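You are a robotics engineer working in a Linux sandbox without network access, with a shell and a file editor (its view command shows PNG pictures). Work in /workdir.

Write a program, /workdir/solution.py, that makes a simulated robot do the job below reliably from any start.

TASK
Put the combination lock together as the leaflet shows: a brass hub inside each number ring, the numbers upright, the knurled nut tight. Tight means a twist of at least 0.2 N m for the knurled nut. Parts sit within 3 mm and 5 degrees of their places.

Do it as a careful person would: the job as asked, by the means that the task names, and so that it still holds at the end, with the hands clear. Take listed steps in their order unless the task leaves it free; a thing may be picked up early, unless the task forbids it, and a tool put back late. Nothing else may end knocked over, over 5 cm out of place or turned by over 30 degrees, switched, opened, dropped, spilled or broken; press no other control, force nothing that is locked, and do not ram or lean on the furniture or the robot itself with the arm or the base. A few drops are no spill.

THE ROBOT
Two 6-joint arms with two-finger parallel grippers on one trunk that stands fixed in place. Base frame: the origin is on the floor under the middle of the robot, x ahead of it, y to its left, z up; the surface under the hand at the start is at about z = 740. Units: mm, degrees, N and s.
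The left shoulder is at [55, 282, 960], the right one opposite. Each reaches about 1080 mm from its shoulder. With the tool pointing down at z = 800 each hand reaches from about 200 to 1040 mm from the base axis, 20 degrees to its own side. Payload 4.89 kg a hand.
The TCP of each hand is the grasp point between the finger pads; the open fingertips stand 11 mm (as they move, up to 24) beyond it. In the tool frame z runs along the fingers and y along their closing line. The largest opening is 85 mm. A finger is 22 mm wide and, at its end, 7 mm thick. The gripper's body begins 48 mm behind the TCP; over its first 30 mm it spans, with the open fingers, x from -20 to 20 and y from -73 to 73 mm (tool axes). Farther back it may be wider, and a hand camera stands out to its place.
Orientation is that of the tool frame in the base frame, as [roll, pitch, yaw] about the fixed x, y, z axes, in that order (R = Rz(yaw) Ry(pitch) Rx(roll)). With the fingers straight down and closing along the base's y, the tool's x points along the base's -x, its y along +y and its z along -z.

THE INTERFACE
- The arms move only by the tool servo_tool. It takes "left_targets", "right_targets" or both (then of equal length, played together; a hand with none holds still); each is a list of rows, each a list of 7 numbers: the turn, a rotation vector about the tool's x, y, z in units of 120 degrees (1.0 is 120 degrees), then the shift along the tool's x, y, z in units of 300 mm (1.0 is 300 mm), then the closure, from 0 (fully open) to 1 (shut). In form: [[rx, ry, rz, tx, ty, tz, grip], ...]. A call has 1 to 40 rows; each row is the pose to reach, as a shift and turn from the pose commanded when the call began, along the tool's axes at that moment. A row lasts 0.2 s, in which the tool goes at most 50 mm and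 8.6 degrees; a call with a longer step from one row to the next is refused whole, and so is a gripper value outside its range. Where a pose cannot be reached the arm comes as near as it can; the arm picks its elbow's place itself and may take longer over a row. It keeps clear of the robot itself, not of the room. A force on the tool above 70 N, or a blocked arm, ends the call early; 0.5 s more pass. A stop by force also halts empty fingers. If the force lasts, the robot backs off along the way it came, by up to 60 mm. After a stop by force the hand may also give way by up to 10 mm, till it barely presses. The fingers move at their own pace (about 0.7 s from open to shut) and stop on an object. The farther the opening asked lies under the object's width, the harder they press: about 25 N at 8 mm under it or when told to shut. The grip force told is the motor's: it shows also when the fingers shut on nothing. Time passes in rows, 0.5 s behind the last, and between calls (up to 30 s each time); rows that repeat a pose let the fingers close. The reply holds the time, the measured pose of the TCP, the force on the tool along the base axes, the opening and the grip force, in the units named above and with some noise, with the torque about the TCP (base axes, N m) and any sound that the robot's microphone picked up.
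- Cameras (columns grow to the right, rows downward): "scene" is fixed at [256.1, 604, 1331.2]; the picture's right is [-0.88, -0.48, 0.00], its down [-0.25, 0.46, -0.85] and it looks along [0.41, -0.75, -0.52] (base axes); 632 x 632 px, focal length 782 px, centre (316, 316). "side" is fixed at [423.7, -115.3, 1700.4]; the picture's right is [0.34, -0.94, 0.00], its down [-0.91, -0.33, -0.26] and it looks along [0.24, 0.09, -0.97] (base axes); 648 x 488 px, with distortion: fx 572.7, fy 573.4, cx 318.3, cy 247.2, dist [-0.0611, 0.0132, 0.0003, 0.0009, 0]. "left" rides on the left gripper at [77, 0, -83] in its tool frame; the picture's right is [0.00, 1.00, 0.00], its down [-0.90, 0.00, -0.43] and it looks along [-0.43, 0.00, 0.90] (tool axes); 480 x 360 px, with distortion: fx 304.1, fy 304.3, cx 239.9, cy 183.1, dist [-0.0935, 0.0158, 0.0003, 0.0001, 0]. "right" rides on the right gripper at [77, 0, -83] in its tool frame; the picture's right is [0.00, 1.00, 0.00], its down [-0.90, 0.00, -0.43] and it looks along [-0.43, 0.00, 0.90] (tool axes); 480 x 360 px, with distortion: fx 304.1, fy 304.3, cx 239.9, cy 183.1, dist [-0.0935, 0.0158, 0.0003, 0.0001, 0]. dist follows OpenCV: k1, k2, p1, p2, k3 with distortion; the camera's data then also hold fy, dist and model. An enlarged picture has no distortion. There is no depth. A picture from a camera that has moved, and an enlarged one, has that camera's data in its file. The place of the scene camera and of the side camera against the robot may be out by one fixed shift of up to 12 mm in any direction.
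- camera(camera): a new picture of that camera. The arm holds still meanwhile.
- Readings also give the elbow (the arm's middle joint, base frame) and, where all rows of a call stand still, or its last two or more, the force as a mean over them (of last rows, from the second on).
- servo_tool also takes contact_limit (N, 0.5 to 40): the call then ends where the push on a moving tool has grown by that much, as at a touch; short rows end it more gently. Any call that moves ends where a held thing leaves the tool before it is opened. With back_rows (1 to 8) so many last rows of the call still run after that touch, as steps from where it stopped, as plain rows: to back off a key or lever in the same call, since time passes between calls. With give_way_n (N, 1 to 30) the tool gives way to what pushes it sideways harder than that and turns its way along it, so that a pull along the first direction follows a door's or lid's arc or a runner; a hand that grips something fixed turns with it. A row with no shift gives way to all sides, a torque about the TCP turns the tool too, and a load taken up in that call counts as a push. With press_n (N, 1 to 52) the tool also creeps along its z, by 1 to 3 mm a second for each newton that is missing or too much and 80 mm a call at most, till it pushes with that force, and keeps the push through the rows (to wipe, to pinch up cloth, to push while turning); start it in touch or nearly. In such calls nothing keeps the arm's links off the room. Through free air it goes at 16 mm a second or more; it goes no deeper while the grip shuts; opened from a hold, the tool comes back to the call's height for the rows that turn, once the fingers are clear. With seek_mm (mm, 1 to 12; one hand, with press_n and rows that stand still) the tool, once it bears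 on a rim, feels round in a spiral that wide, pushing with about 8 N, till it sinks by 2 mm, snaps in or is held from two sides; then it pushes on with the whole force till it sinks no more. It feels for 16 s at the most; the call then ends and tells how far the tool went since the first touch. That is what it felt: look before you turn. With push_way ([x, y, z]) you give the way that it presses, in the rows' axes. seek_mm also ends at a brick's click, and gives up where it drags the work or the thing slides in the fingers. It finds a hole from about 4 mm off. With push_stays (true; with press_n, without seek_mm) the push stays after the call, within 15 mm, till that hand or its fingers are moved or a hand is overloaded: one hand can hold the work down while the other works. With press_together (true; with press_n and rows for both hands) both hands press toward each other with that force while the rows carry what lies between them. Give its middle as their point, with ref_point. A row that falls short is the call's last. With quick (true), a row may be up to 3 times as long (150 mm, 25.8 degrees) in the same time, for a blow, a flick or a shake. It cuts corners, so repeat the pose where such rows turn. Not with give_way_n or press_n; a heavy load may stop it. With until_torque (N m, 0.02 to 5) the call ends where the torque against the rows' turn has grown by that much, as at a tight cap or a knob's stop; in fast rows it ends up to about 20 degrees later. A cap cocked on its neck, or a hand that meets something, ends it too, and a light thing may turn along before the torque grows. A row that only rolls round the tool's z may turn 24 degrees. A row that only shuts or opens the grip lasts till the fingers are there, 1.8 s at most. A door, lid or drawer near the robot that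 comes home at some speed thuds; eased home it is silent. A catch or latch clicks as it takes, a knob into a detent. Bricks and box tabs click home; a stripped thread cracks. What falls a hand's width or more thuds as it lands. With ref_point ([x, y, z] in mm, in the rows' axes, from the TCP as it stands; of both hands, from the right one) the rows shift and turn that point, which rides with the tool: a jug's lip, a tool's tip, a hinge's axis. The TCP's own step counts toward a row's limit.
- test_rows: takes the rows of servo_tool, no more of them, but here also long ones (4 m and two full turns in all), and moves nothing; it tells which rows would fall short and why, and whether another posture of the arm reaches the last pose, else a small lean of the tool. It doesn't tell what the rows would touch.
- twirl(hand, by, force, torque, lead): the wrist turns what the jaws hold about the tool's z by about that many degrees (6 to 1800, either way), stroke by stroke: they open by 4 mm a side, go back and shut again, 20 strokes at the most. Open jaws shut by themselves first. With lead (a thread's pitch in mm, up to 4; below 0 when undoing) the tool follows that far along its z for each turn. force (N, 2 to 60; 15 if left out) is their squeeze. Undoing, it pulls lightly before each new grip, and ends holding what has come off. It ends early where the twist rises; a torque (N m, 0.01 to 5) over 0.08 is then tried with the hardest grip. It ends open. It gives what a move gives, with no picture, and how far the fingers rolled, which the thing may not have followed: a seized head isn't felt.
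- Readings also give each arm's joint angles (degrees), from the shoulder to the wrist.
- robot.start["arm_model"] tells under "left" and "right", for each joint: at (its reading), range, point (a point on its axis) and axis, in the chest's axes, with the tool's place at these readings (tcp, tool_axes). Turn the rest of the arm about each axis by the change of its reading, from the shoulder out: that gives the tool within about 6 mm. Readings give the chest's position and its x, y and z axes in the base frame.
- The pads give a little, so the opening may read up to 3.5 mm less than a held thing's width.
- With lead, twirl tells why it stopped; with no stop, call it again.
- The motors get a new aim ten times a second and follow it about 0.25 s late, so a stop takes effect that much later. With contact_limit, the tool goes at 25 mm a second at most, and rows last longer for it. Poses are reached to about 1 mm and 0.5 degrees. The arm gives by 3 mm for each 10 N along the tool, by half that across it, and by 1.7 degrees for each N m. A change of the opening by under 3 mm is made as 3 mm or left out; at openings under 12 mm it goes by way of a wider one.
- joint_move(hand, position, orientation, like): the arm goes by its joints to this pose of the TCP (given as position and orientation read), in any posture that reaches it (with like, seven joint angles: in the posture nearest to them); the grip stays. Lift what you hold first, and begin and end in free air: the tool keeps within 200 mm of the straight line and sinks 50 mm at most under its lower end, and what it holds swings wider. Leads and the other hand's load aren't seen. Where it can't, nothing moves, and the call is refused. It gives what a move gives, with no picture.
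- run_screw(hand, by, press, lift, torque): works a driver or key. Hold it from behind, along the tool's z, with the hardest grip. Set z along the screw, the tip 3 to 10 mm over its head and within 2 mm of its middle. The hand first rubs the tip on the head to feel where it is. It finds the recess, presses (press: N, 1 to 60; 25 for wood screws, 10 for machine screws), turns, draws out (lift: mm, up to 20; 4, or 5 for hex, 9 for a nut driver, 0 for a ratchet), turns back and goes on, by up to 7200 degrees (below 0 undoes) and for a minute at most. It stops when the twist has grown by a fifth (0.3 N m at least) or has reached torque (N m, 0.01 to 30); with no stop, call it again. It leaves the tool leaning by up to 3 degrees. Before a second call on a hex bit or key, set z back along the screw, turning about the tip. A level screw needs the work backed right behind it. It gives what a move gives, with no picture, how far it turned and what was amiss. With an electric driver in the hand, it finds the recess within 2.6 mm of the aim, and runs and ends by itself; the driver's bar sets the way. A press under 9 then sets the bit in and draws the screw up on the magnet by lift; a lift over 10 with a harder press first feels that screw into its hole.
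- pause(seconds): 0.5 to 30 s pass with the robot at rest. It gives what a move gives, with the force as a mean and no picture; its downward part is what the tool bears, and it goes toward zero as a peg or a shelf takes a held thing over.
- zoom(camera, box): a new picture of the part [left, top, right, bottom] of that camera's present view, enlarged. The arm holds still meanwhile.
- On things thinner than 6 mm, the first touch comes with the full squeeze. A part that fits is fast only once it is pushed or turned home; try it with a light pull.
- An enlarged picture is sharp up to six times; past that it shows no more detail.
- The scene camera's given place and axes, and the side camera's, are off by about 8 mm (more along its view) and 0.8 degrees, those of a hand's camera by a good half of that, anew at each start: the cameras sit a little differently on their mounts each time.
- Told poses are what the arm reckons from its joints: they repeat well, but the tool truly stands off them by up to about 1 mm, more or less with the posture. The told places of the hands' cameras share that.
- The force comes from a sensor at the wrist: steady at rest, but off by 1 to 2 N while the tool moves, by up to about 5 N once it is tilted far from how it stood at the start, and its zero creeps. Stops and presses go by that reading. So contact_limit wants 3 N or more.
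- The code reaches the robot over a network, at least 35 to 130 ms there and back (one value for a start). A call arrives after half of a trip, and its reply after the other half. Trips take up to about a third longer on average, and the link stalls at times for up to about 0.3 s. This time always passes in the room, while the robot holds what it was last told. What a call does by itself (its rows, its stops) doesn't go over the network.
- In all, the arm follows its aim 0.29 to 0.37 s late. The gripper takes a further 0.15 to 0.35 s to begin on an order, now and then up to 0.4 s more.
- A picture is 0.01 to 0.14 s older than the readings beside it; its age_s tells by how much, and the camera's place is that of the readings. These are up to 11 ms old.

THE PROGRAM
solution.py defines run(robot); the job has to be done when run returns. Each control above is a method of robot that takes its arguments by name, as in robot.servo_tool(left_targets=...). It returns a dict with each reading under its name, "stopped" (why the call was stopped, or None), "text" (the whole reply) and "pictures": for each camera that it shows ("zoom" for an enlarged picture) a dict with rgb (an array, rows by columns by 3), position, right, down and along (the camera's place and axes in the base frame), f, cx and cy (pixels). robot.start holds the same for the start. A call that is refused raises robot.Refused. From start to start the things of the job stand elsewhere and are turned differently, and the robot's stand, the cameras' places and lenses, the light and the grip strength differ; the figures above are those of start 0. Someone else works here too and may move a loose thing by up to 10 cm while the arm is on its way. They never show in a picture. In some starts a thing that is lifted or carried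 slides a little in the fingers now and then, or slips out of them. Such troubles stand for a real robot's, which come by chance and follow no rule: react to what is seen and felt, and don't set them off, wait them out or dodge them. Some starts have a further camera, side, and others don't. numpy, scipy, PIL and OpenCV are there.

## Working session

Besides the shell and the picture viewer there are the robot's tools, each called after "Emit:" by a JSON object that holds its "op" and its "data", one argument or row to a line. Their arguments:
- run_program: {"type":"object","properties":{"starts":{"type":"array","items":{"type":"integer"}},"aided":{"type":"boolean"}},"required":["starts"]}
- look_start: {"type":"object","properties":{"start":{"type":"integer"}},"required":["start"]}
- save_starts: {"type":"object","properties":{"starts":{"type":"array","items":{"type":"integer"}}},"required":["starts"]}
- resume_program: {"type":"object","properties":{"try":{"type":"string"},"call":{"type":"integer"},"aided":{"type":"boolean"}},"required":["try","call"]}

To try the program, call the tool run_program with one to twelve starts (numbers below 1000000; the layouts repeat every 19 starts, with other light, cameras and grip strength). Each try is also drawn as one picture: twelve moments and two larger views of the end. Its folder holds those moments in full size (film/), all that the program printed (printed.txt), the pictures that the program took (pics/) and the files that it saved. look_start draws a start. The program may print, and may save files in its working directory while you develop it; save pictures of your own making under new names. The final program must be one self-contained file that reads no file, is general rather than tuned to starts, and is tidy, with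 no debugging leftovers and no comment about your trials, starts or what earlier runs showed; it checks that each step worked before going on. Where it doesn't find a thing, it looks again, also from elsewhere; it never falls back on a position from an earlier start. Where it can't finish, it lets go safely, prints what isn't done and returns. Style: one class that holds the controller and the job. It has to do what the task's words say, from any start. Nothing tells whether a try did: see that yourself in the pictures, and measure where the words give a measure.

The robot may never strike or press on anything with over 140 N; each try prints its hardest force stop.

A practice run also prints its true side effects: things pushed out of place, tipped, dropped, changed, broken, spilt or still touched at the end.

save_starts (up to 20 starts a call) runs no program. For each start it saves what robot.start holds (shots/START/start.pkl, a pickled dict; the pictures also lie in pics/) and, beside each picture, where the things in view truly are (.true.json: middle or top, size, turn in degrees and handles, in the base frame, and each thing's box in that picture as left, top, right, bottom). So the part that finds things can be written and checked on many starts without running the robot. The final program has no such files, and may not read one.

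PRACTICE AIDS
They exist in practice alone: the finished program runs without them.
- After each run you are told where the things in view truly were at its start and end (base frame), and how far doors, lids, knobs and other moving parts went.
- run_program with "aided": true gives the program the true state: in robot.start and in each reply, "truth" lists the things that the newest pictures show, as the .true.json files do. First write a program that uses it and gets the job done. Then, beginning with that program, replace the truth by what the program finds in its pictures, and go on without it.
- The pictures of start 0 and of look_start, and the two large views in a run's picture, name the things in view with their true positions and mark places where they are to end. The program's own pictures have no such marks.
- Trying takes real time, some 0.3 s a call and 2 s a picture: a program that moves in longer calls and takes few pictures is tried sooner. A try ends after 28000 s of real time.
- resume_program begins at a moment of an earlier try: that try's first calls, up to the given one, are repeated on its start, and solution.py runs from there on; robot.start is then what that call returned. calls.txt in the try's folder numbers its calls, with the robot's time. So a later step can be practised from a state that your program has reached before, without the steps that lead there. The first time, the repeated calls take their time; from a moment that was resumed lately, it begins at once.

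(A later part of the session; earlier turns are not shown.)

```bash
cd /workdir; wc -l dev/*.py; cat dev/main.py
```

```text
    46 dev/base.py
    12 dev/ed.py
    58 dev/faults.py
    14 dev/g2.py
    50 dev/g3.py
    16 dev/g4.py
    16 dev/g5.py
    38 dev/g6.py
    50 dev/geo.py
    77 dev/hooks.py
    10 dev/idshow.py
    35 dev/idtest.py
    23 dev/idtest2.py
  1139 dev/main.py
   906 dev/main_v1.py
  1080 dev/main_v2.py
    14 dev/mont.py
    30 dev/off.py
    30 dev/summ.py
    96 dev/vis.py
  3740 total
"""Puts the combination lock together: four hubs and rings, washer, collar and knurled nut.

Every part, and the barrel too, is a turned shape. Its outline is fitted to the edges in
enlarged hand-camera pictures, which gives its place on the bench, in the fingers and on
the spindle. Units are mm, degrees, N and N m.
"""
from functools import lru_cache
from itertools import product
from types import SimpleNamespace

import cv2
import numpy as np
from scipy.ndimage import gaussian_filter1d, map_coordinates
from scipy.optimize import least_squares
from scipy.spatial import cKDTree
from scipy.spatial.transform import Rotation

UP = np.array([0.0, 0.0, 1.0])
HANDS = {"left": 1, "right": -1}

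# Outer radius, outer and inner radius of the flat face, bore radius, height.
SHAPES = {
    "hub": (10.4, 9.5, 7.15, 6.37, 11.0),
    "ring": (18.0, 17.2, 11.95, 10.95, 11.0),
    "washer": (16.33, 16.33, 6.74, 6.74, 1.9),
    "collar": (18.0, 17.2, 7.42, 6.4, 12.0),
    "nut": (13.9, 13.0, 6.12, 5.3, 14.0),
}
# The leaflet's order, with the height of each part's seat over the barrel's shoulder.
STEPS = [(kind, 11.0 * level) for level in range(4) for kind in ("hub", "ring")]
STEPS += [("washer", 44.0), ("collar", 46.0), ("nut", 58.0)]
ONE_WAY_UP = ("ring", "nut")

SPINDLE_LENGTH = 69.0
BOARD_SIZE = np.array([240.0, 540.0])
BOARD_THICKNESS = 9.0
TIP_OVER_BOARD = 118.5
TABLE_Z = 740.0
LEAFLET_WIDTH, LEAFLET_DEPTH, LEAFLET_HEIGHT = 420.0, 193.0, 265.0
THREAD_PITCH = 1.5
NUT_TORQUE = 0.36

FULL_OPENING = 85.0
FINGER_ROOM = 9.0
MAX_LEAN = 45.0
NEAREST_X = 270.0
# What it costs a grasp to keep only so many times the hand's least clearance.
SLACK_COSTS = {2.5: 0.0, 1.2: 1.0, 0.5: 4.0}
FAINT_FIT, POOR_FIT, FAIR_FIT, SURE_FIT = 0.18, 0.34, 0.42, 0.58
ATTEMPTS, PATIENCE_S = 16, 1500.0
TROUBLES = (RuntimeError, ValueError, cv2.error)


class LockAssembler:
    """The controller of both arms and the job that they do."""

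    def __init__(self, robot):
        self.robot = robot
        self.reading = dict(robot.start)
        self.aim = {hand: self.pose(hand) for hand in HANDS}
        self.opening = {hand: FULL_OPENING for hand in HANDS}
        self.lens = {hand: self.read_lens(hand) for hand in HANDS}
        self.mount = {hand: np.zeros(6) for hand in HANDS}
        self.active = None
        self.held = None
        self.tip = None
        self.tip_z = {hand: TABLE_Z + BOARD_THICKNESS + TIP_OVER_BOARD for hand in HANDS}
        self.board_axes = np.eye(2)
        self.leaflet = None
        self.washer_bar = None
        self.parts = []
        self.bad_grasps = []
        self.done = 0
        self.maybe_on_spindle = False

    # ------------------------------------------------------------------ geometry

    @staticmethod
    def unit(v):
        return v / np.linalg.norm(v, axis=-1, keepdims=True)

    @staticmethod
    def turn(rotvec):
        return Rotation.from_rotvec(rotvec, degrees=True).as_matrix()

    @staticmethod
    def rotvec(matrix):
        return Rotation.from_matrix(matrix).as_rotvec(degrees=True)

    @staticmethod
    def angle(a, b):
        return np.degrees(np.arccos(np.clip(a @ b, -1, 1)))

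    def frame(self, axis):
        """Axes whose third one is the given direction."""
        x = self.unit(np.cross([0, 1, 0] if abs(axis[1]) < 0.9 else [1, 0, 0], axis))
        return np.column_stack([x, np.cross(axis, x), axis])

    def down(self, yaw=0.0, lean=0.0):
        """Tool axes with the fingers down; a positive lean lowers the camera's side."""
        return self.turn(yaw * UP) @ self.turn([0, -lean, 0]) @ np.diag([-1.0, 1.0, -1.0])

    @staticmethod
    def lean_for(axis):
        """The lean of the hand that sets upright an axis given in the tool frame."""
        return np.degrees(np.arctan2(-axis[0], -axis[2]))

    @staticmethod
    def fingertip(opening):
        """How far the fingertips stand beyond the TCP."""
        return np.sqrt(57.15 ** 2 - (opening / 2 - 6.1) ** 2) - 33.15

    # -------------------------------------------------------------------- motion

    def call(self, control, **arguments):
        try:
            reply = getattr(self.robot, control)(**arguments)
        except self.robot.Refused as refusal:
            raise RuntimeError(f"{control} was refused: {refusal}") from refusal
        self.reading.update(reply)
        return reply

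    def pose(self, hand):
        axes = Rotation.from_euler("xyz", self.reading[hand + "_orientation"], degrees=True)
        return np.array(self.reading[hand + "_position"], float), axes.as_matrix()

    @staticmethod
    def reaches(hand, position, axes):
        """Whether the arm gets to this pose without stretching its elbow out."""
        wrist = position - 242 * axes[:, 2] - [60, 420 * HANDS[hand], 960]
        out = np.sqrt(max(wrist[:2] @ wrist[:2] - 137 ** 2, 1))
        heading = np.arctan2(wrist[1], wrist[0]) + HANDS[hand] * np.arctan2(137, out)
        link = np.array([-axes[2, 2], axes[:2, 2] @ [np.cos(heading), np.sin(heading)]])
        span = np.linalg.norm([out, wrist[2]] - 100 * link / np.linalg.norm(link))
        return 250 < span < 800

    def move(self, hand, position, axes=None, step=45.0, **options):
        """Moves in a straight line. Returns True if a touch that was asked for ended it."""
        start, start_axes = self.aim[hand]
        axes = start_axes if axes is None else axes
        shift = (position - start) @ start_axes
        twist = self.rotvec(start_axes.T @ axes)
        count = np.ceil(max(np.linalg.norm(shift) / step, np.linalg.norm(twist) / 8, 1))
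        count = int(min(count, 39))
        closure = float(np.clip(1 - self.opening[hand] / FULL_OPENING, 0, 1))
        rows = [[*(twist * part / 120).tolist(), *(shift * part / 300).tolist(), closure]
                for part in np.minimum(np.arange(1, count + 2) / count, 1)]
        stopped = self.call("servo_tool", **{hand + "_targets": rows}, **options)["stopped"]
        got, got_axes = self.aim[hand] = self.pose(hand)
        if stopped:
            if options and "as was asked" in stopped:
                return True
            raise RuntimeError(stopped)
        miss, tilt = got - position, self.rotvec(axes.T @ got_axes)
        if np.linalg.norm(miss) > 4 or np.linalg.norm(tilt) > 3:
            raise RuntimeError(f"the {hand} arm fell short of its aim")
        # Each move ends a little off at random, so the readings only trim the known aim.
        self.aim[hand] = position + 0.25 * miss, axes @ self.turn(0.25 * tilt)
        return False

    def set_fingers(self, hand, opening):
        self.opening[hand] = opening
        row = [0.0] * 6 + [float(np.clip(1 - opening / FULL_OPENING, 0, 1))]
        if self.call("servo_tool", **{hand + "_targets": [row] * 2})["stopped"]:
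            self.aim[hand] = self.pose(hand)

    def rise(self, hand):
        """Goes straight up until the fingers and what they hold clear the spindle."""
        position = self.aim[hand][0]
        lack = self.tip_z[hand] + 50 - position[2]
        if lack > 3:
            self.move(hand, position + lack * UP, step=25)

    def travel(self, hand, position, axes):
        """Goes up, across and down, with the other hand out of the way."""
        if self.active not in (None, hand):
            self.park(self.active)
        self.active = hand
        self.rise(hand)
        now, now_axes = self.aim[hand]
        if np.linalg.norm(self.rotvec(now_axes.T @ axes)) > 140:
            self.move(hand, now, self.down())  # The long way round would wind the wrist up.
        lack = max(self.tip_z[hand] + 50 - position[2], 0)
        self.move(hand, position + lack * UP, axes)
        if lack:
            self.move(hand, position, step=20)

    def park(self, hand):
        self.rise(hand)
        self.move(hand, np.array([430, 470 * HANDS[hand], 1050]), self.down())
        self.active = None

    def hands_for(self, point):
        """The free hands, or the one that holds a part; the handier one first."""
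        if self.held:
            return [self.held.hand]
        return sorted(HANDS, key=lambda hand: -HANDS[hand] * point[1] - 60 * (hand == self.active))

    def view(self, point, height, yaw=0.0):
        """Brings a hand over a point so that its camera sees it. Returns that hand, if any."""
        for lean, hand in product((0, 10, 20, 30), self.hands_for(point)):
            axes = self.down(yaw, lean)
            position = point - height * axes[:, 2]
            if self.reaches(hand, position, axes):
                self.travel(hand, position, axes)
                return hand
        return None

    # ------------------------------------------------------------------ pictures

    def read_lens(self, hand):
        """The hand camera's lens and its given place in the tool frame."""
        picture = self.robot.start["pictures"].get(hand)
        picture = picture or self.call("camera", camera=hand)["pictures"][hand]
        position, axes = self.pose(hand)
        view = np.column_stack([picture[name] for name in ("right", "down", "along")])
        return SimpleNamespace(
            eye=(picture["position"] - position) @ axes, axes=axes.T @ view, f=picture["f"],
            centre=np.array([picture["cx"], picture["cy"]]), bend=picture.get("dist", [0, 0]),
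            size=np.array(picture["rgb"].shape[1::-1], float))

    def shoot(self, hand, point, radius):
        """An enlarged picture of what lies within a radius of a point, with its edges."""
        lens, mount = self.lens[hand], self.mount[hand]
        position, axes = self.pose(hand)
        local = (((point - position) @ axes - lens.eye) @ lens.axes - mount[:3]) @ self.turn(mount[3:])
        slope = local[:2] / local[2]
        spread = slope @ slope
        middle = lens.centre + lens.f * slope * (1 + lens.bend[0] * spread + lens.bend[1] * spread ** 2)
        half = lens.size * np.clip(radius * lens.f / local[2] / lens.size[1], 1 / 12, 1 / 2)
        middle = np.clip(middle, half, lens.size - half)
        box = np.clip([middle - half, middle + half], 0, lens.size).ravel().tolist()
        return self.develop(self.call("zoom", camera=hand, box=box)["pictures"]["zoom"], mount)

    def develop(self, raw, mount):
        given = np.column_stack([raw[name] for name in ("right", "down", "along")])
        given = Rotation.from_matrix(given).as_matrix()
        picture = SimpleNamespace(
            rgb=np.ascontiguousarray(raw["rgb"]), f=raw["f"], centre=np.array([raw["cx"], raw["cy"]]),
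            given_eye=np.array(raw["position"], float), given_axes=given,
            eye=raw["position"] + given @ mount[:3], axes=given @ self.turn(mount[3:]))
        picture.edges, picture.normals, picture.contrast = self.find_edges(picture.rgb)
        return picture

    @staticmethod
    def gradient(rgb, blur):
        """The steepest colour channel's gradient, with dark tones stretched."""
        tones = cv2.GaussianBlur(np.sqrt(rgb.astype(np.float32) + 6), (0, 0), blur)
        gx, gy = cv2.Sobel(tones, -1, 1, 0) / 8, cv2.Sobel(tones, -1, 0, 1) / 8
        channel = (gx * gx + gy * gy).argmax(2)[..., None]
        return [np.take_along_axis(g, channel, 2)[..., 0] for g in (gx, gy)]

    def find_edges(self, rgb):
        """Edge points to a fraction of a pixel, their normals (to the light) and contrast."""
        gx, gy = self.gradient(rgb, 1.0)
        y, x = np.nonzero(cv2.Canny((gx * 1000).astype(np.int16), (gy * 1000).astype(np.int16),
                                    70, 140, L2gradient=True))
        points, normals = np.column_stack([x, y]), self.unit(np.column_stack([gx[y, x], gy[y, x]]))
        before, at, after = [map_coordinates(np.hypot(gx, gy), (points + side * normals).T[::-1], order=1)
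                             for side in (-1, 0, 1)]
        peak = (before - after) / (2 * np.minimum(before + after - 2 * at, -1e-6))
        return points + normals * np.clip(peak, -0.7, 0.7)[:, None], normals, at

    @staticmethod
    def project(picture, points):
        local = (points - picture.eye) @ picture.axes
        return local[..., :2] / local[..., 2:] * picture.f + picture.centre

    @staticmethod
    def to_plane(picture, pixels, z):
        rays = np.insert((pixels - picture.centre) / picture.f, 2, 1, axis=-1) @ picture.axes.T
        return picture.eye + rays * (z - picture.eye[2]) / np.minimum(rays[..., 2:], -0.05)

    def flat_edges(self, picture, z):
        """The picture's edges laid on a level plane: places, normals and lengths there."""
        places = self.to_plane(picture, picture.edges, z)[:, :2]
        along, across = [self.to_plane(picture, picture.edges + step, z)[:, :2] - places
                         for step in (picture.normals[:, ::-1] * [1, -1], picture.normals)]
        normals = self.unit(along[:, ::-1] * [1, -1] + 1e-9)
        normals *= np.sign((normals * across).sum(1))[:, None]
        return places, normals, np.minimum(np.linalg.norm(along, axis=1), 4)

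    # ------------------------------------------------------ fitting turned shapes

    @staticmethod
    def part_profile(kind):
        """The corners (radius, height) of a part's section, about its middle."""
        radius, outer, inner, bore, height = SHAPES[kind]
        top = [(bore, height / 2 - (inner - bore)), (inner, height / 2),
               (outer, height / 2), (radius, height / 2 - (radius - outer))]
        return tuple(dict.fromkeys(top + [(r, -z) for r, z in reversed(top)]))

    def barrel_profile(self):
        """The section of as much of the barrel as is still bare, about the spindle's tip."""
        bare = SPINDLE_LENGTH - STEPS[self.done][1] - 11 * (STEPS[self.done][0] == "ring")
        corners = [(0, 0), (4, 0), (4, -1.5), (5, -2.3), (5, -10.5)]
        if bare > 12:
            corners += [(5.97, -11.8), (5.97, -bare)]
        if not self.done:
            corners += [(18, -bare), (18, -87)]
        return tuple(corners + [(0, corners[-1][1])])

    @staticmethod
    @lru_cache(maxsize=None)
    def solid(profile):
        """A mask of the section's inside, in cells of 0.05 mm, starting 100 mm down."""
        mask = np.zeros((2400, 400), np.uint8)
        cv2.fillPoly(mask, [np.round((np.array(profile) + [0, 100]) * 20).astype(np.int32)], 1)
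        return cv2.erode(mask, np.ones((3, 3), np.uint8)) > 0

    def outline(self, picture, profile, centre, axis, count):
        """Points on the shape's visible edges: in space, in pixels, their normals, lengths."""
        axes = self.frame(axis)
        eye = (picture.eye - centre) @ axes
        around = np.linspace(0, 2 * np.pi, count, endpoint=False)
< truncated lines 338-852 >
..., above = plan.hand, plan.axes, plan.position + 32 * UP
            self.opening[hand] = 2 * SHAPES[kind][0] + FINGER_ROOM
            self.travel(hand, above, axes)
            self.relook(hand, part)
            plan = self.plan_grasp(part)
            if not plan:
                raise RuntimeError(f"the {kind} is hemmed in")
            if self.is_over(plan.hand, plan.position, plan.axes):
                break
        else:
            raise RuntimeError(f"no steady grasp was found on the {kind}")
        self.move(hand, plan.position + 16 * UP, plan.axes, step=10)
        self.forget(part)
        self.bad_grasps.append(plan)  # Until the part is up.
        if plan.touch_down:
            self.opening[hand] -= FINGER_ROOM / 2
            self.move(hand, plan.position - 4 * UP, step=2, contact_limit=3)
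            self.move(hand, self.aim[hand][0] + 0.5 * UP)
        else:
            self.move(hand, plan.position, step=4, contact_limit=5)
        position, axes = self.pose(hand)
        if position[2] - plan.position[2] > 2.5 + plan.touch_down:
            self.parts.clear()
            raise RuntimeError(f"the fingers met something beside the {kind}")
        self.set_fingers(hand, 2 * SHAPES[kind][0] - 10)
        if not self.grips(hand, kind):
            self.set_fingers(hand, 2 * SHAPES[kind][0] + FINGER_ROOM)
            raise RuntimeError(f"the fingers missed the {kind}")
        self.held = SimpleNamespace(kind=kind, hand=hand, axis=part.axis @ axes,
                                    centre=(part.centre - position) @ axes * [1, 0, 1])
        self.rise(hand)
        self.bad_grasps.pop()

    def is_over(self, hand, position, axes):
        """Whether the hand already stands nearly straight over a pose."""
        now, now_axes = self.aim[hand]
        return (hand == self.active and np.linalg.norm((now - position)[:2]) < 4
                and np.linalg.norm(self.rotvec(now_axes.T @ axes)) < 4)

    def measure_held(self):
        """Measures how the part sits in the fingers. Returns False if it can't be made out."""
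        held = self.held
        if not self.grips(held.hand, held.kind):
            raise RuntimeError(f"the {held.kind} has slipped out")
        position, axes = self.pose(held.hand)
        centre = position + axes @ held.centre
        picture = self.shoot(held.hand, centre, SHAPES[held.kind][0] + 7)
        for spread, reach in ((12, 4), (48, 10)):
            tilts = [axes @ self.turn([0, tilt, 0]) @ held.axis for tilt in range(-spread, spread + 1, 6)]
            fit = self.locate(picture, self.part_profile(held.kind), centre, tilts, reach,
                              np.arange(-reach, reach + 1, 3.3))
            if fit:
                if held.kind == "ring":
                    fit.axis = self.read_numbers(picture, fit)
                elif held.kind not in ONE_WAY_UP and fit.axis @ axes[:, 2] > 0:
                    fit.axis = -fit.axis
                held.centre, held.axis = (fit.centre - position) @ axes, fit.axis @ axes
                # The fingers centre what they grip, so a sideways offset is the camera's.
                offset = np.clip(held.centre[1], -2, 2)
                self.mount[held.hand][0] -= offset
                held.centre[1] -= offset
                return True
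        return False

    def sits_well(self):
        """Whether the held part can go onto the spindle from this grip."""
        held = self.held
        tip = self.fingertip(2 * SHAPES[held.kind][0])
        return (-12 < self.lean_for(held.axis) < 25
                and self.pad_cover(held.kind, held.centre, held.axis, tip) > 0.3
                and self.fingers_below() < 8)

    def fingers_below(self):
        """How far the fingertips stand out under the held part."""
        held = self.held
        tip = self.fingertip(2 * SHAPES[held.kind][0])
        return max((held.centre - [x, 0, tip]) @ held.axis for x in (-10, 10)) - SHAPES[held.kind][4] / 2

    def release(self):
        held, self.held = self.held, None
        self.set_fingers(held.hand, 2 * SHAPES[held.kind][0] + FINGER_ROOM)
        self.rise(held.hand)

    def lay_down(self):
        """Sets the held part on a free place of the board, as nearly upright as the hand can."""
        held = self.held
        hand, body = held.hand, self.hand_points(held.kind)
        lean = np.clip(self.lean_for(held.axis), -MAX_LEAN, MAX_LEAN)
        spots = [self.from_board(x, y, self.board_z(hand))
                 for x, y in product(range(-70, 71, 20), range(-220, 221, 20))]
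        spots.sort(key=lambda spot: np.linalg.norm(spot - self.aim[hand][0]))
        for room, yaw, spot in product((55, 35), (0, -45, 45, -90, 90), spots):
            axes = self.down(yaw, lean)
            position = spot - axes @ held.centre
            if (self.relief(spot[None], room)[0] <= 0
                    and all(self.reaches(hand, position + lift * UP, axes) for lift in (0, 160))):
                floor = self.board_z(hand) + self.lowest(body, position, axes, 3)
                if floor < position[2] + 20:
                    break
        else:
            raise RuntimeError(f"there is no free place for the {held.kind}")
        self.travel(hand, position + 40 * UP, axes)
        self.move(hand, position - 2 * UP, step=3, contact_limit=3)
        self.move(hand, self.aim[hand][0] + 0.3 * UP)
        self.release()
        part = self.examine(spot + 6 * UP)
        if part and part.axis @ axes @ held.axis < 0:
            part.axis = -part.axis

    # ------------------------------------------------------------------ assembling

    def seat(self):
        """The middle of the present part once it is home, as the working hand reckons it."""
        kind, level = STEPS[self.done]
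        return np.append(self.tip[:2], self.tip_z[self.active] - SPINDLE_LENGTH + level + SHAPES[kind][4] / 2)

    def upright_pose(self, centre):
        """The hand's pose that holds the part upright with its middle at a point."""
        axes = self.down(0, self.lean_for(self.held.axis))
        axes = self.turn(np.degrees(np.cross(axes @ self.held.axis, UP))) @ axes
        return centre - axes @ self.held.centre, axes

    def measure_tip(self, hand):
        """Measures the spindle's tip from beside it. Returns False if it isn't there."""
        tip = np.append(self.tip[:2], self.tip_z[hand])
        picture = self.shoot(hand, tip - 8 * UP, 20)
        fit = self.locate(picture, self.barrel_profile(), tip, [UP], 8, (0,), tilt_play=0.3, enough=FAINT_FIT)
        if not fit or (fit.score < POOR_FIT and np.linalg.norm(fit.centre - tip) > 3):
            return False
        self.tip = self.to_plane(picture, self.project(picture, fit.centre), tip[2])
        return True

    def thread_on(self):
        """Lowers the held part over the spindle. Returns False if it needs a better grip."""
        held = self.held
        hand, half = held.hand, SHAPES[held.kind][4] / 2
        for _ in range(3):
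            if not self.sits_well():
                return False
            self.travel(hand, *self.upright_pose(np.append(self.tip[:2] + [30, 0], self.tip_z[hand] + half + 18)))
            if not (self.measure_held() and self.sits_well()):
                return False
            if not self.measure_tip(hand):
                self.find_lock()
                continue
            below = max(self.fingers_below(), 0)
            self.maybe_on_spindle = True
            self.move(hand, *self.upright_pose(self.tip + (half + below + 6) * UP), step=15)
            home = self.tip + (half - 2) * UP if held.kind == "nut" else self.seat() + below * UP
            beyond = 3 if held.kind == "nut" else 1
            self.move(hand, *self.upright_pose(home - beyond * UP), step=4, contact_limit=7)
            if held.kind == "nut":
                self.measure_held()
            position, axes = self.pose(hand)
            miss = position + axes @ held.centre - home
            if miss[2] < 2.5 and np.linalg.norm(miss[:2]) < 1.8:
                return True
            self.rise(hand)
        return False

    def find_on_spindle(self):
        """The fit of the present part if the spindle passes through it, seated or not."""
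        kind, hand, seat = STEPS[self.done][0], self.active, self.seat()
        profile, play = self.part_profile(kind), max(SHAPES[kind][3] - 4.2, 2.2)
        rises = np.arange(0, self.tip[2] + SHAPES[kind][4] - seat[2], 5)
        for yaw, lean in ((0, 0), (50, 15), (-50, 15)):
            axes = self.down(yaw, lean)
            self.travel(hand, self.tip - 54 * axes[:, 2], axes)
            fit = self.locate(self.shoot(hand, seat + 4 * UP, 28), profile, seat, [UP], 2.5, (0,))
            if fit and self.is_seated(fit):
                return fit
            picture = self.shoot(hand, seat + rises.mean() * UP, 30 + rises.mean() / 2)
            fits = [self.locate(picture, profile, seat + rise * UP, self.axes_near(UP, 24, 12), 6, (0,),
                                enough=FAIR_FIT) for rise in rises]
            fits = [fit for fit in fits if fit and fit.centre[2] > seat[2] - 2
                    and np.linalg.norm((fit.centre - seat)[:2]) < play]
            if fits:
                return max(fits, key=lambda fit: fit.score)
        return None

    def is_seated(self, fit):
        return np.linalg.norm(fit.centre - self.seat()) < 2.5 and self.angle(fit.axis, UP) < 4

    def grip_on_spindle(self, fit, yaw):
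        """Grips a part that is on the spindle, with the hand upright and centred on the spindle."""
        kind, hand = STEPS[self.done][0], self.active
        radius, height = SHAPES[kind][0], SHAPES[kind][4]
        depth = self.fingertip(2 * radius) - max(height / 2 - 2.5, 0.5)
        position = np.append(self.tip[:2], fit.centre[2] + depth)
        self.opening[hand] = 2 * (radius + np.linalg.norm((fit.centre - position)[:2])) + FINGER_ROOM
        self.travel(hand, position + 20 * UP, self.down(yaw))
        self.move(hand, position, step=4, contact_limit=5)
        self.set_fingers(hand, 2 * radius - 10)
        self.held = SimpleNamespace(kind=kind, hand=hand, centre=depth * UP, axis=-UP)
        if not self.grips(hand, kind):
            self.maybe_on_spindle = False
            raise RuntimeError(f"the fingers missed the {kind} on the spindle")

    def settle(self, fit):
        """Centres and levels a part that hangs on the spindle by gripping it from two sides."""
        for yaw in (0, 90):
            if fit and not self.is_seated(fit):
                self.grip_on_spindle(fit, yaw)
                self.move(self.active, self.seat() + (self.held.centre[2] - 1) * UP, step=4, contact_limit=7)
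                self.release()
                fit = self.find_on_spindle()
        return bool(fit) and self.is_seated(fit)

    def can_twirl(self):
        """Whether the held nut lies on the wrist's axis, with room for the fingers as it runs down."""
        held = self.held
        return abs(held.centre[0]) < 1.2 and abs(self.lean_for(held.axis)) < 2 and self.fingers_below() < -1

    def twirl(self, by, calls=5, **options):
        """Turns the nut along its thread until something stops it, and tells what did."""
        hand, stopped = self.held.hand, None
        for _ in range(calls):
            stopped = self.call("twirl", hand=hand, by=by, force=20, lead=np.sign(by) * THREAD_PITCH,
                                **options)["stopped"]
            self.aim[hand] = self.pose(hand)
            if stopped:
                break
        return stopped or ""

    def fasten(self, was_seated=False):
        """Runs the held nut down. Returns True if it ends tight on the collar."""
        tight = "torque asked for" in self.twirl(1200, 1 if was_seated else 4, torque=NUT_TORQUE)
        self.release()
        fit = self.find_on_spindle()
        jammed, spins = tight and fit and not self.is_seated(fit), fit and was_seated and not tight
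        if jammed or spins:
            self.grip_on_spindle(fit, 0)
            self.twirl(-1200)
            if spins:
                self.held.axis = -self.held.axis  # The thread takes from one side only.
            raise RuntimeError(f"the nut {'jammed' if jammed else 'only spun round'} and was taken off again")
        return tight

    def do_step(self):
        """One attempt at the present step of the leaflet. Returns True once it is done."""
        kind = STEPS[self.done][0]
        if self.held and not self.grips(self.held.hand, self.held.kind):
            self.release()
        fit = self.maybe_on_spindle and not self.held and self.find_on_spindle()
        if not fit:
            self.maybe_on_spindle = False
            if not self.held:
                self.pick(kind)
            if not self.thread_on():
                self.maybe_on_spindle = False
                self.lay_down()
                return False
            if kind == "nut" and self.can_twirl():
                return self.fasten()
            self.release()
            fit = self.find_on_spindle()
            if not fit:
                return kind != "nut"  # The hand felt it reach its seat, and no picture says otherwise.
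        if kind == "nut":
            self.grip_on_spindle(fit, 0)
            return self.fasten(self.is_seated(fit))
        return self.settle(fit)

    def get_ready(self):
        """Finds the lock and calibrates both hand cameras on it."""
        for hand in HANDS:
            self.park(hand)
        self.find_lock()
        for hand in HANDS:
            self.calibrate(hand)
        self.find_lock()
        return True

    def persist(self, action, attempts):
        """Tries an action until it reports success, for so many attempts or so long at most."""
        deadline = self.reading["time_s"] + PATIENCE_S
        for _ in range(attempts):
            if self.reading["time_s"] > deadline:
                break
            try:
                if action():
                    return True
            except TROUBLES as trouble:
                print(f"Trouble: {trouble}.")
        return False

    def clear_hands(self):
        """Sets down whatever is still held and takes the working hand away."""
        if self.held and self.grips(self.held.hand, self.held.kind):
            self.lay_down()
        elif self.held:
            self.release()
        if self.active:
            self.park(self.active)
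        return True

    def assemble(self):
        ready = self.persist(self.get_ready, 3)
        while ready and self.done < len(STEPS) and self.persist(self.do_step, ATTEMPTS):
            self.done += 1
            self.maybe_on_spindle = False
        self.persist(self.clear_hands, 3)
        if self.done < len(STEPS):
            print("Not done. Still to be put on:", ", ".join(kind for kind, _ in STEPS[self.done:]))
        else:
            print("The lock is put together and the nut is tight.")


def run(robot):
    LockAssembler(robot).assemble()
```

```bash
cd /workdir; sed -n 336,620p dev/main.py
```

```text
    @staticmethod
    def doubled(normals):
        """Directions at twice their angle, so that opposite ones count as the same."""
        x, y = normals.T
        return np.column_stack([x * x - y * y, 2 * x * y])

    def search(self, picture, profile, centre, axes, reach, depths):
        """Slides the outline over the picture; gives (score, centre, axis), best first."""
        distance = np.linalg.norm(centre - picture.eye)
        scale = min(1, 2.6 * distance / picture.f)
        small = SimpleNamespace(eye=picture.eye, axes=picture.axes, f=picture.f * scale,
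                                centre=(picture.centre + 0.5) * scale - 0.5)
        gx, gy = self.gradient(cv2.resize(picture.rgb, None, fx=scale, fy=scale,
                                          interpolation=cv2.INTER_AREA), 0.7)
        field = np.dstack([gx * gx - gy * gy, 2 * gx * gy]) / (gx * gx + gy * gy + 0.04)[..., None]
        border, span, found = 500, int(reach * small.f / distance) + 1, []
        field = cv2.copyMakeBorder(cv2.GaussianBlur(field, (0, 0), 0.7), *[border] * 4, cv2.BORDER_CONSTANT)
        for axis, depth in product(axes, depths):
            guess = centre + self.unit(centre - picture.eye) * depth
            _, pixels, normals, lengths = self.outline(small, profile, guess, axis, 120)
            cells = np.round(pixels).astype(int)
            width, height = np.ptp(cells, axis=0) + 1
            template = np.zeros((height, width, 2), np.float32)
            np.add.at(template, tuple((cells - cells.min(0)).T[::-1]),
                      self.doubled(normals) * lengths[:, None] / lengths.sum())
            x, y = cells.min(0) - span + border
            window = field[max(y, 0):y + height + 2 * span, max(x, 0):x + width + 2 * span]
            if window.shape[:2] == (height + 2 * span, width + 2 * span):
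                _, score, _, at = cv2.minMaxLoc(cv2.matchTemplate(window, template, cv2.TM_CCORR))
                size = (guess - picture.eye) @ picture.axes[:, 2] / small.f
                found.append((score, guess + picture.axes[:, :2] @ np.subtract(at, span) * size, axis))
        return sorted(found, key=lambda entry: -entry[0])

    def refine(self, picture, profile, centre, axis, tilt_play):
        """Pulls the outline onto the edges; the score is the share of it that lies on one."""
        first_axis, scale = axis, picture.f / np.linalg.norm(centre - picture.eye)
        for width in (1, 0.8, 0.6, 0.45, 0.35, 0.25, 0.2, 0.15, 0.12, 0.12):
            gate = max(width * scale, 0.9)
            points, pixels, normals, lengths = self.outline(picture, profile, centre, axis, 300)
            distance, match = cKDTree(np.hstack([pixels, self.doubled(normals) * gate * 1.5])).query(
                np.hstack([picture.edges, self.doubled(picture.normals) * gate * 1.5]),
                distance_upper_bound=gate + 2.5)
            edge = np.flatnonzero(np.isfinite(distance))
            match = match[edge]
            error = ((picture.edges[edge] - pixels[match]) * normals[match]).sum(1)
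            keep = (abs(error) < gate) & (abs((picture.normals[edge] * normals[match]).sum(1)) > 0.94)
            if keep.sum() < 20:
                return SimpleNamespace(centre=centre, axis=axis, score=0.0)
            edge, match, error = edge[keep], match[keep], error[keep]
            hinges = self.frame(axis)[:, :2].T
            motions = [*np.eye(3), *(np.cross(hinge, points[match] - centre) for hinge in hinges)]
            slopes = np.column_stack([
                ((self.project(picture, points[match] + 1e-3 * motion) - pixels[match])
                 * normals[match]).sum(1) * 1e3 for motion in motions])
            closeness = 1 - (error / gate) ** 2
            weights = closeness ** 2 * np.minimum(picture.contrast[edge] / 0.4, 1) / (20 * gate)
            stiffness = np.radians(tilt_play) ** -2
            change = np.linalg.solve(
                slopes.T @ (slopes * weights[:, None]) + np.diag([0.01] * 3 + [stiffness] * 2),
                slopes.T @ (weights * error) + np.r_[0, 0, 0, hinges @ np.cross(axis, first_axis) * stiffness])
            centre = centre + change[:3]
            axis = self.unit(axis + np.cross(change[3:] @ hinges, axis))
        return SimpleNamespace(centre=centre, axis=axis, score=closeness.sum() / lengths.sum())

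    def locate(self, picture, profile, centre, axes, reach, depths=(-4, 0, 4), tilt_play=15.0, enough=POOR_FIT):
        """The best fit of a shape near a guess, or None."""
        fits = [self.refine(picture, profile, guess, axis, tilt_play)
                for _, guess, axis in self.search(picture, profile, centre, axes, reach, depths)[:4]]
        best = max(fits, key=lambda fit: fit.score, default=None)
        return best if best and best.score > enough else None

    def locate_barrel(self, picture, guess):
        """The barrel's outline changes much with its place, so a rough fit is taken as a new guess."""
        profile = self.barrel_profile()
        rough = self.locate(picture, profile, guess, [UP], 25, range(-18, 19, 6), tilt_play=0.3, enough=0)
        return rough and self.locate(picture, profile, rough.centre, [UP], 4)

    def axes_near(self, axis, spread, spacing):
        """Directions that cover a cone round an axis."""
        axes = self.frame(axis)
        return [axis] + [
            axes @ self.turn(around * UP) @ self.turn([0, tilt, 0]) @ UP
            for tilt in np.arange(spacing, spread + 1, spacing)
            for around in np.linspace(0, 360, int(360 * np.sin(np.radians(tilt)) / spacing) + 1, endpoint=False)]

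    @staticmethod
    @lru_cache(maxsize=None)
    def number_band():
        """A ring's side unrolled twice, in cells of 1 degree by 0.3 mm."""
        band = np.zeros((37, 360), np.float32)
        for digit in range(10):
            glyph = cv2.putText(np.zeros((140, 120), np.uint8), str(digit), (10, 120),
                                cv2.FONT_HERSHEY_SIMPLEX, 4, 255, 14)
            x, y, width, height = cv2.boundingRect(glyph)
            half = round(11 * width / height)
            band[7:30, 36 * digit + 18 - half:36 * digit + 18 + half] = cv2.resize(
                glyph[y:y + height, x:x + width], (2 * half, 23), interpolation=cv2.INTER_AREA)
        return np.hstack([band, band])

    def read_numbers(self, picture, fit):
        """A fitted ring's axis, turned round if the numbers stand on their heads along it."""
        def strokes(image):
            image = np.ascontiguousarray(image, np.float32)
            image = cv2.GaussianBlur(image, (0, 0), 0.8) - cv2.GaussianBlur(image, (0, 0), 4)
            return image - image.mean(0)

        right = self.unit(np.cross(fit.axis, picture.eye - fit.centre))
        around = np.radians(np.arange(-55, 56))[:, None]
        rim = SHAPES["ring"][0] * (np.cos(around) * np.cross(right, fit.axis) + np.sin(around) * right)
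        pixels = self.project(picture, fit.centre + rim + np.linspace(4.2, -4.2, 29)[:, None, None] * fit.axis)
        side = map_coordinates(cv2.GaussianBlur(picture.rgb.mean(2), (0, 0), 0.7),
                               [pixels[..., 1], pixels[..., 0]], order=1)
        upright, inverted = [max(cv2.matchTemplate(strokes(self.number_band()[top:top + 29]), strokes(view),
                                                   cv2.TM_CCOEFF_NORMED).max() for top in range(9))
                             for view in (side, side[::-1, ::-1])]
        return -fit.axis if inverted > max(upright + 0.06, 0.55) else fit.axis

    # ----------------------------------------------------------------- the bench

    def board_z(self, hand):
        return self.tip_z[hand] - TIP_OVER_BOARD

    def on_board(self, points):
        """Level coordinates along the board's short and long side, from the spindle."""
        return (points[..., :2] - self.tip[:2]) @ self.board_axes

    def from_board(self, x, y, z):
        return np.append(self.tip[:2] + self.board_axes @ [x, y], z)

    @staticmethod
    def line_votes(edges, direction):
        """For each offset from -1500 to 1500 mm, the length of edge that faces a direction."""
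        places, normals, weights = edges
        facing = normals @ direction > 0.97
        votes = np.histogram(places[facing] @ direction, np.arange(-1500.5, 1501), weights=weights[facing])[0]
        return gaussian_filter1d(votes, 2.5)

    def find_board(self, picture, z):
        """The middle and the axes of the light rectangle of the board's size."""
        places, normals, lengths = self.flat_edges(picture, z)
        edges = places, normals, lengths * np.minimum(picture.contrast / 0.5, 1)

        def fits(yaws):
            for yaw in yaws:
                axes = self.turn(yaw * UP)[:2, :2]
                sides = [(self.line_votes(edges, way), self.line_votes(edges, -way)[::-1]) for way in axes.T]
                for scale in np.arange(0.95, 1.051, 0.005):
                    votes = [np.sqrt(np.roll(near, half) * np.roll(far, -half))
                             for (near, far), half in zip(sides, (scale * BOARD_SIZE / 2).astype(int))]
                    yield sum(v.max() for v in votes), yaw, axes @ [v.argmax() - 1500 for v in votes], axes

        rough = max(fits(range(-90, 90)), key=lambda fit: fit[0])[1]
        return max(fits(rough + np.linspace(-1, 1, 21)), key=lambda fit: fit[0])[2:]

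    def find_leaflet(self, picture, z):
        """The leaflet's front foot: the strongest long edge from dark to light beyond the board."""
        places, normals, lengths = self.flat_edges(picture, z)
        beyond = self.on_board(places)[:, 0]
        beyond = (beyond > BOARD_SIZE[0] / 2 + 10) & (beyond < 400)
        edges = places, normals, lengths * picture.contrast * beyond
        frames = [self.board_axes @ self.turn(yaw * UP)[:2, :2] for yaw in np.arange(-25, 25, 0.25)]
        axes = max(frames, key=lambda axes: self.line_votes(edges, axes[:, 0]).max())
        front = self.line_votes(edges, axes[:, 0]).argmax() - 1500
        across, along = (places @ axes).T
        foot = (abs(across - front) < 3) & (normals @ axes[:, 0] > 0.97) & beyond
        weights = np.histogram(along[foot], np.arange(-1500.5, 1501), weights=edges[2][foot])[0]
        weights = np.convolve(weights, np.ones(int(LEAFLET_WIDTH)), "same")
        if lengths[foot].sum() < 120:
            return None
        middles = np.flatnonzero(weights > 0.97 * weights.max()) - 1500
        return SimpleNamespace(axes=axes, front=front, low=middles[0] - LEAFLET_WIDTH / 2,
                               high=middles[-1] + LEAFLET_WIDTH / 2)

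    def find_lock(self):
        """Finds the board from high up, the barrel in its middle and the leaflet behind it."""
        spots = [(570, 80), (570, -150), (570, 300), (430, 0), (700, 0)]
        if self.tip is not None:
            spots.insert(0, self.tip[:2] - [70, 0])
        for spot in spots:
            hand = self.view(np.array([*spot, TABLE_Z]), 450)
            if not hand:
                continue
            overview = self.shoot(hand, np.array([*spot, TABLE_Z]), 1000)
            middle, axes = self.find_board(overview, self.board_z(hand))
            guess = np.append(middle, self.tip_z[hand])
            if not any(self.reaches(arm, guess + 90 * UP, self.down()) for arm in self.hands_for(guess)):
                continue
            picture = self.shoot(self.view(guess, 90), guess - 30 * UP, 50)
            fit = self.locate_barrel(picture, guess)
            if fit:
                self.tip = self.to_plane(picture, self.project(picture, fit.centre), guess[2])
                self.board_axes = axes
                self.leaflet = self.find_leaflet(overview, self.board_z(hand) - BOARD_THICKNESS)
                return
        raise RuntimeError("the lock barrel was not found")

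    def calibrate(self, hand):
        """Learns how the hand's camera truly sits by looking at the barrel from several sides."""
        sights, tip = [], self.tip
        for yaw, lean, height, aside in ((0, 0, 60, 0), (80, 0, 55, 30), (-80, 0, 55, -30), (-30, 38, 70, 0),
                                         (30, 38, 70, 0), (0, 0, 170, 80), (0, 10, 170, -80), (0, -15, 60, 0)):
            axes = self.down(yaw, lean)
            position = tip + axes @ [-15, aside, -height]
            if not self.reaches(hand, position, axes):
                continue
            self.travel(hand, position, axes)
            picture = self.shoot(hand, tip - 30 * UP, 42)
            fit = self.locate_barrel(picture, tip)
            if fit and fit.score > FAIR_FIT:
                sights.append((picture, (fit.centre - picture.eye) @ picture.axes, fit.axis @ picture.axes))
                result = least_squares(self.calibration_errors, np.r_[self.mount[hand], tip, 0, 0],
                                       args=(sights,), loss="soft_l1")
                self.mount[hand], tip = result.x[:6], result.x[6:9]
        if len(sights) < 4 or np.median(abs(result.fun)) > 1.5:
            raise RuntimeError(f"the {hand} camera could not be calibrated")
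        self.tip, self.tip_z[hand] = tip, tip[2]

    def calibration_errors(self, values, sights):
        mount, tip, lean = values[:6], values[6:9], values[9:]
        errors = [mount / [8, 8, 12, 1, 1, 1], lean / 0.3]
        for picture, place, axis in sights:
            axes = picture.given_axes @ self.turn(mount[3:])
            miss = picture.given_eye + picture.given_axes @ mount[:3] + axes @ place - tip
            errors += [miss @ axes / [0.25, 0.25, 0.5], (np.degrees((axes @ axis)[:2]) - lean) / 0.2]
        return np.concatenate(errors)

    @staticmethod
    def half_height(part):
        """How far a part reaches over and under its middle, as it lies."""
        _, face, _, _, height = SHAPES[part.kind]
        return face * np.hypot(*part.axis[:2]) + height / 2 * abs(part.axis[2])

    @staticmethod
    def on_edge(part):
        return abs(part.axis[2]) < 0.55

    def fit_loose(self, hand, picture, kind, guess, axes):
        """The fit of a part that rests on something near a place of unsure height, or None."""
        profile = self.part_profile(kind)
        rough = self.locate(picture, profile, guess, axes, 16, (0,), enough=FAINT_FIT)
        if not rough:
            return None
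        fit = self.locate(picture, profile, rough.centre, [rough.axis], 3, range(-18, 19, 6), enough=rough.score)
        part = SimpleNamespace(kind=kind, **vars(fit or rough))
        ground = self.board_z(hand) + self.relief(part.centre[None], -SHAPES[kind][0])[0]
        resting = ground + self.half_height(part)
        mere_line = kind == "washer" and abs(part.axis @ self.unit(picture.eye - part.centre)) < 0.4
        if part.score < POOR_FIT or mere_line or not -8 < part.centre[2] - resting < 50:
            return None
        part.centre = self.to_plane(picture, self.project(picture, part.centre), max(part.centre[2], resting))
        return part

    def identify(self, hand, guess):
        """The best fit of any kind of part near a place, any way up, or None."""
        picture, parts = self.shoot(hand, guess, 38), []
        for axes in ([UP], self.axes_near(UP, 90, 11.25)):
            if not any(part.score > SURE_FIT for part in parts):
                parts += filter(None, (self.fit_loose(hand, picture, kind, guess, axes) for kind in SHAPES))
        return max(parts, key=lambda part: part.score - 0.1 * self.on_edge(part), default=None)

    def note(self, part):
        """Adds a part to the known loose ones unless its place is taken."""
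        taken = [self.tip] + [other.centre for other in self.parts]
        if all(np.linalg.norm((part.centre - place)[:2]) > 12 for place in taken):
            self.parts.append(part)
            on_bar = part.kind == "washer" and part.centre[2] > self.tip[2] - TIP_OVER_BOARD + 6
            if on_bar and self.washer_bar is None:
                self.washer_bar = self.on_board(part.centre)

    def examine(self, guess, yaw=0.0):
        """Looks at a place from close by, and notes and returns the part that lies there."""
        hand = self.view(guess, 170, yaw)
        part = hand and self.identify(hand, guess)
        if not part or part.score < FAIR_FIT or (self.on_edge(part) and not self.confirm(part, yaw)):
            return None
        self.note(part)
        return part

    def confirm(self, part, yaw):
        """Looks from another side, since straight edges can pass for a part that stands on edge."""
        heading = np.degrees(np.arctan2(part.axis[1], part.axis[0]))
        facing = (heading + 90) % 180 - 90
        hand = self.view(part.centre, 150, facing if abs(facing - yaw) > 40 else yaw - np.copysign(45, yaw))
        fit = hand and self.locate(self.shoot(hand, part.centre, 30), self.part_profile(part.kind),
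```

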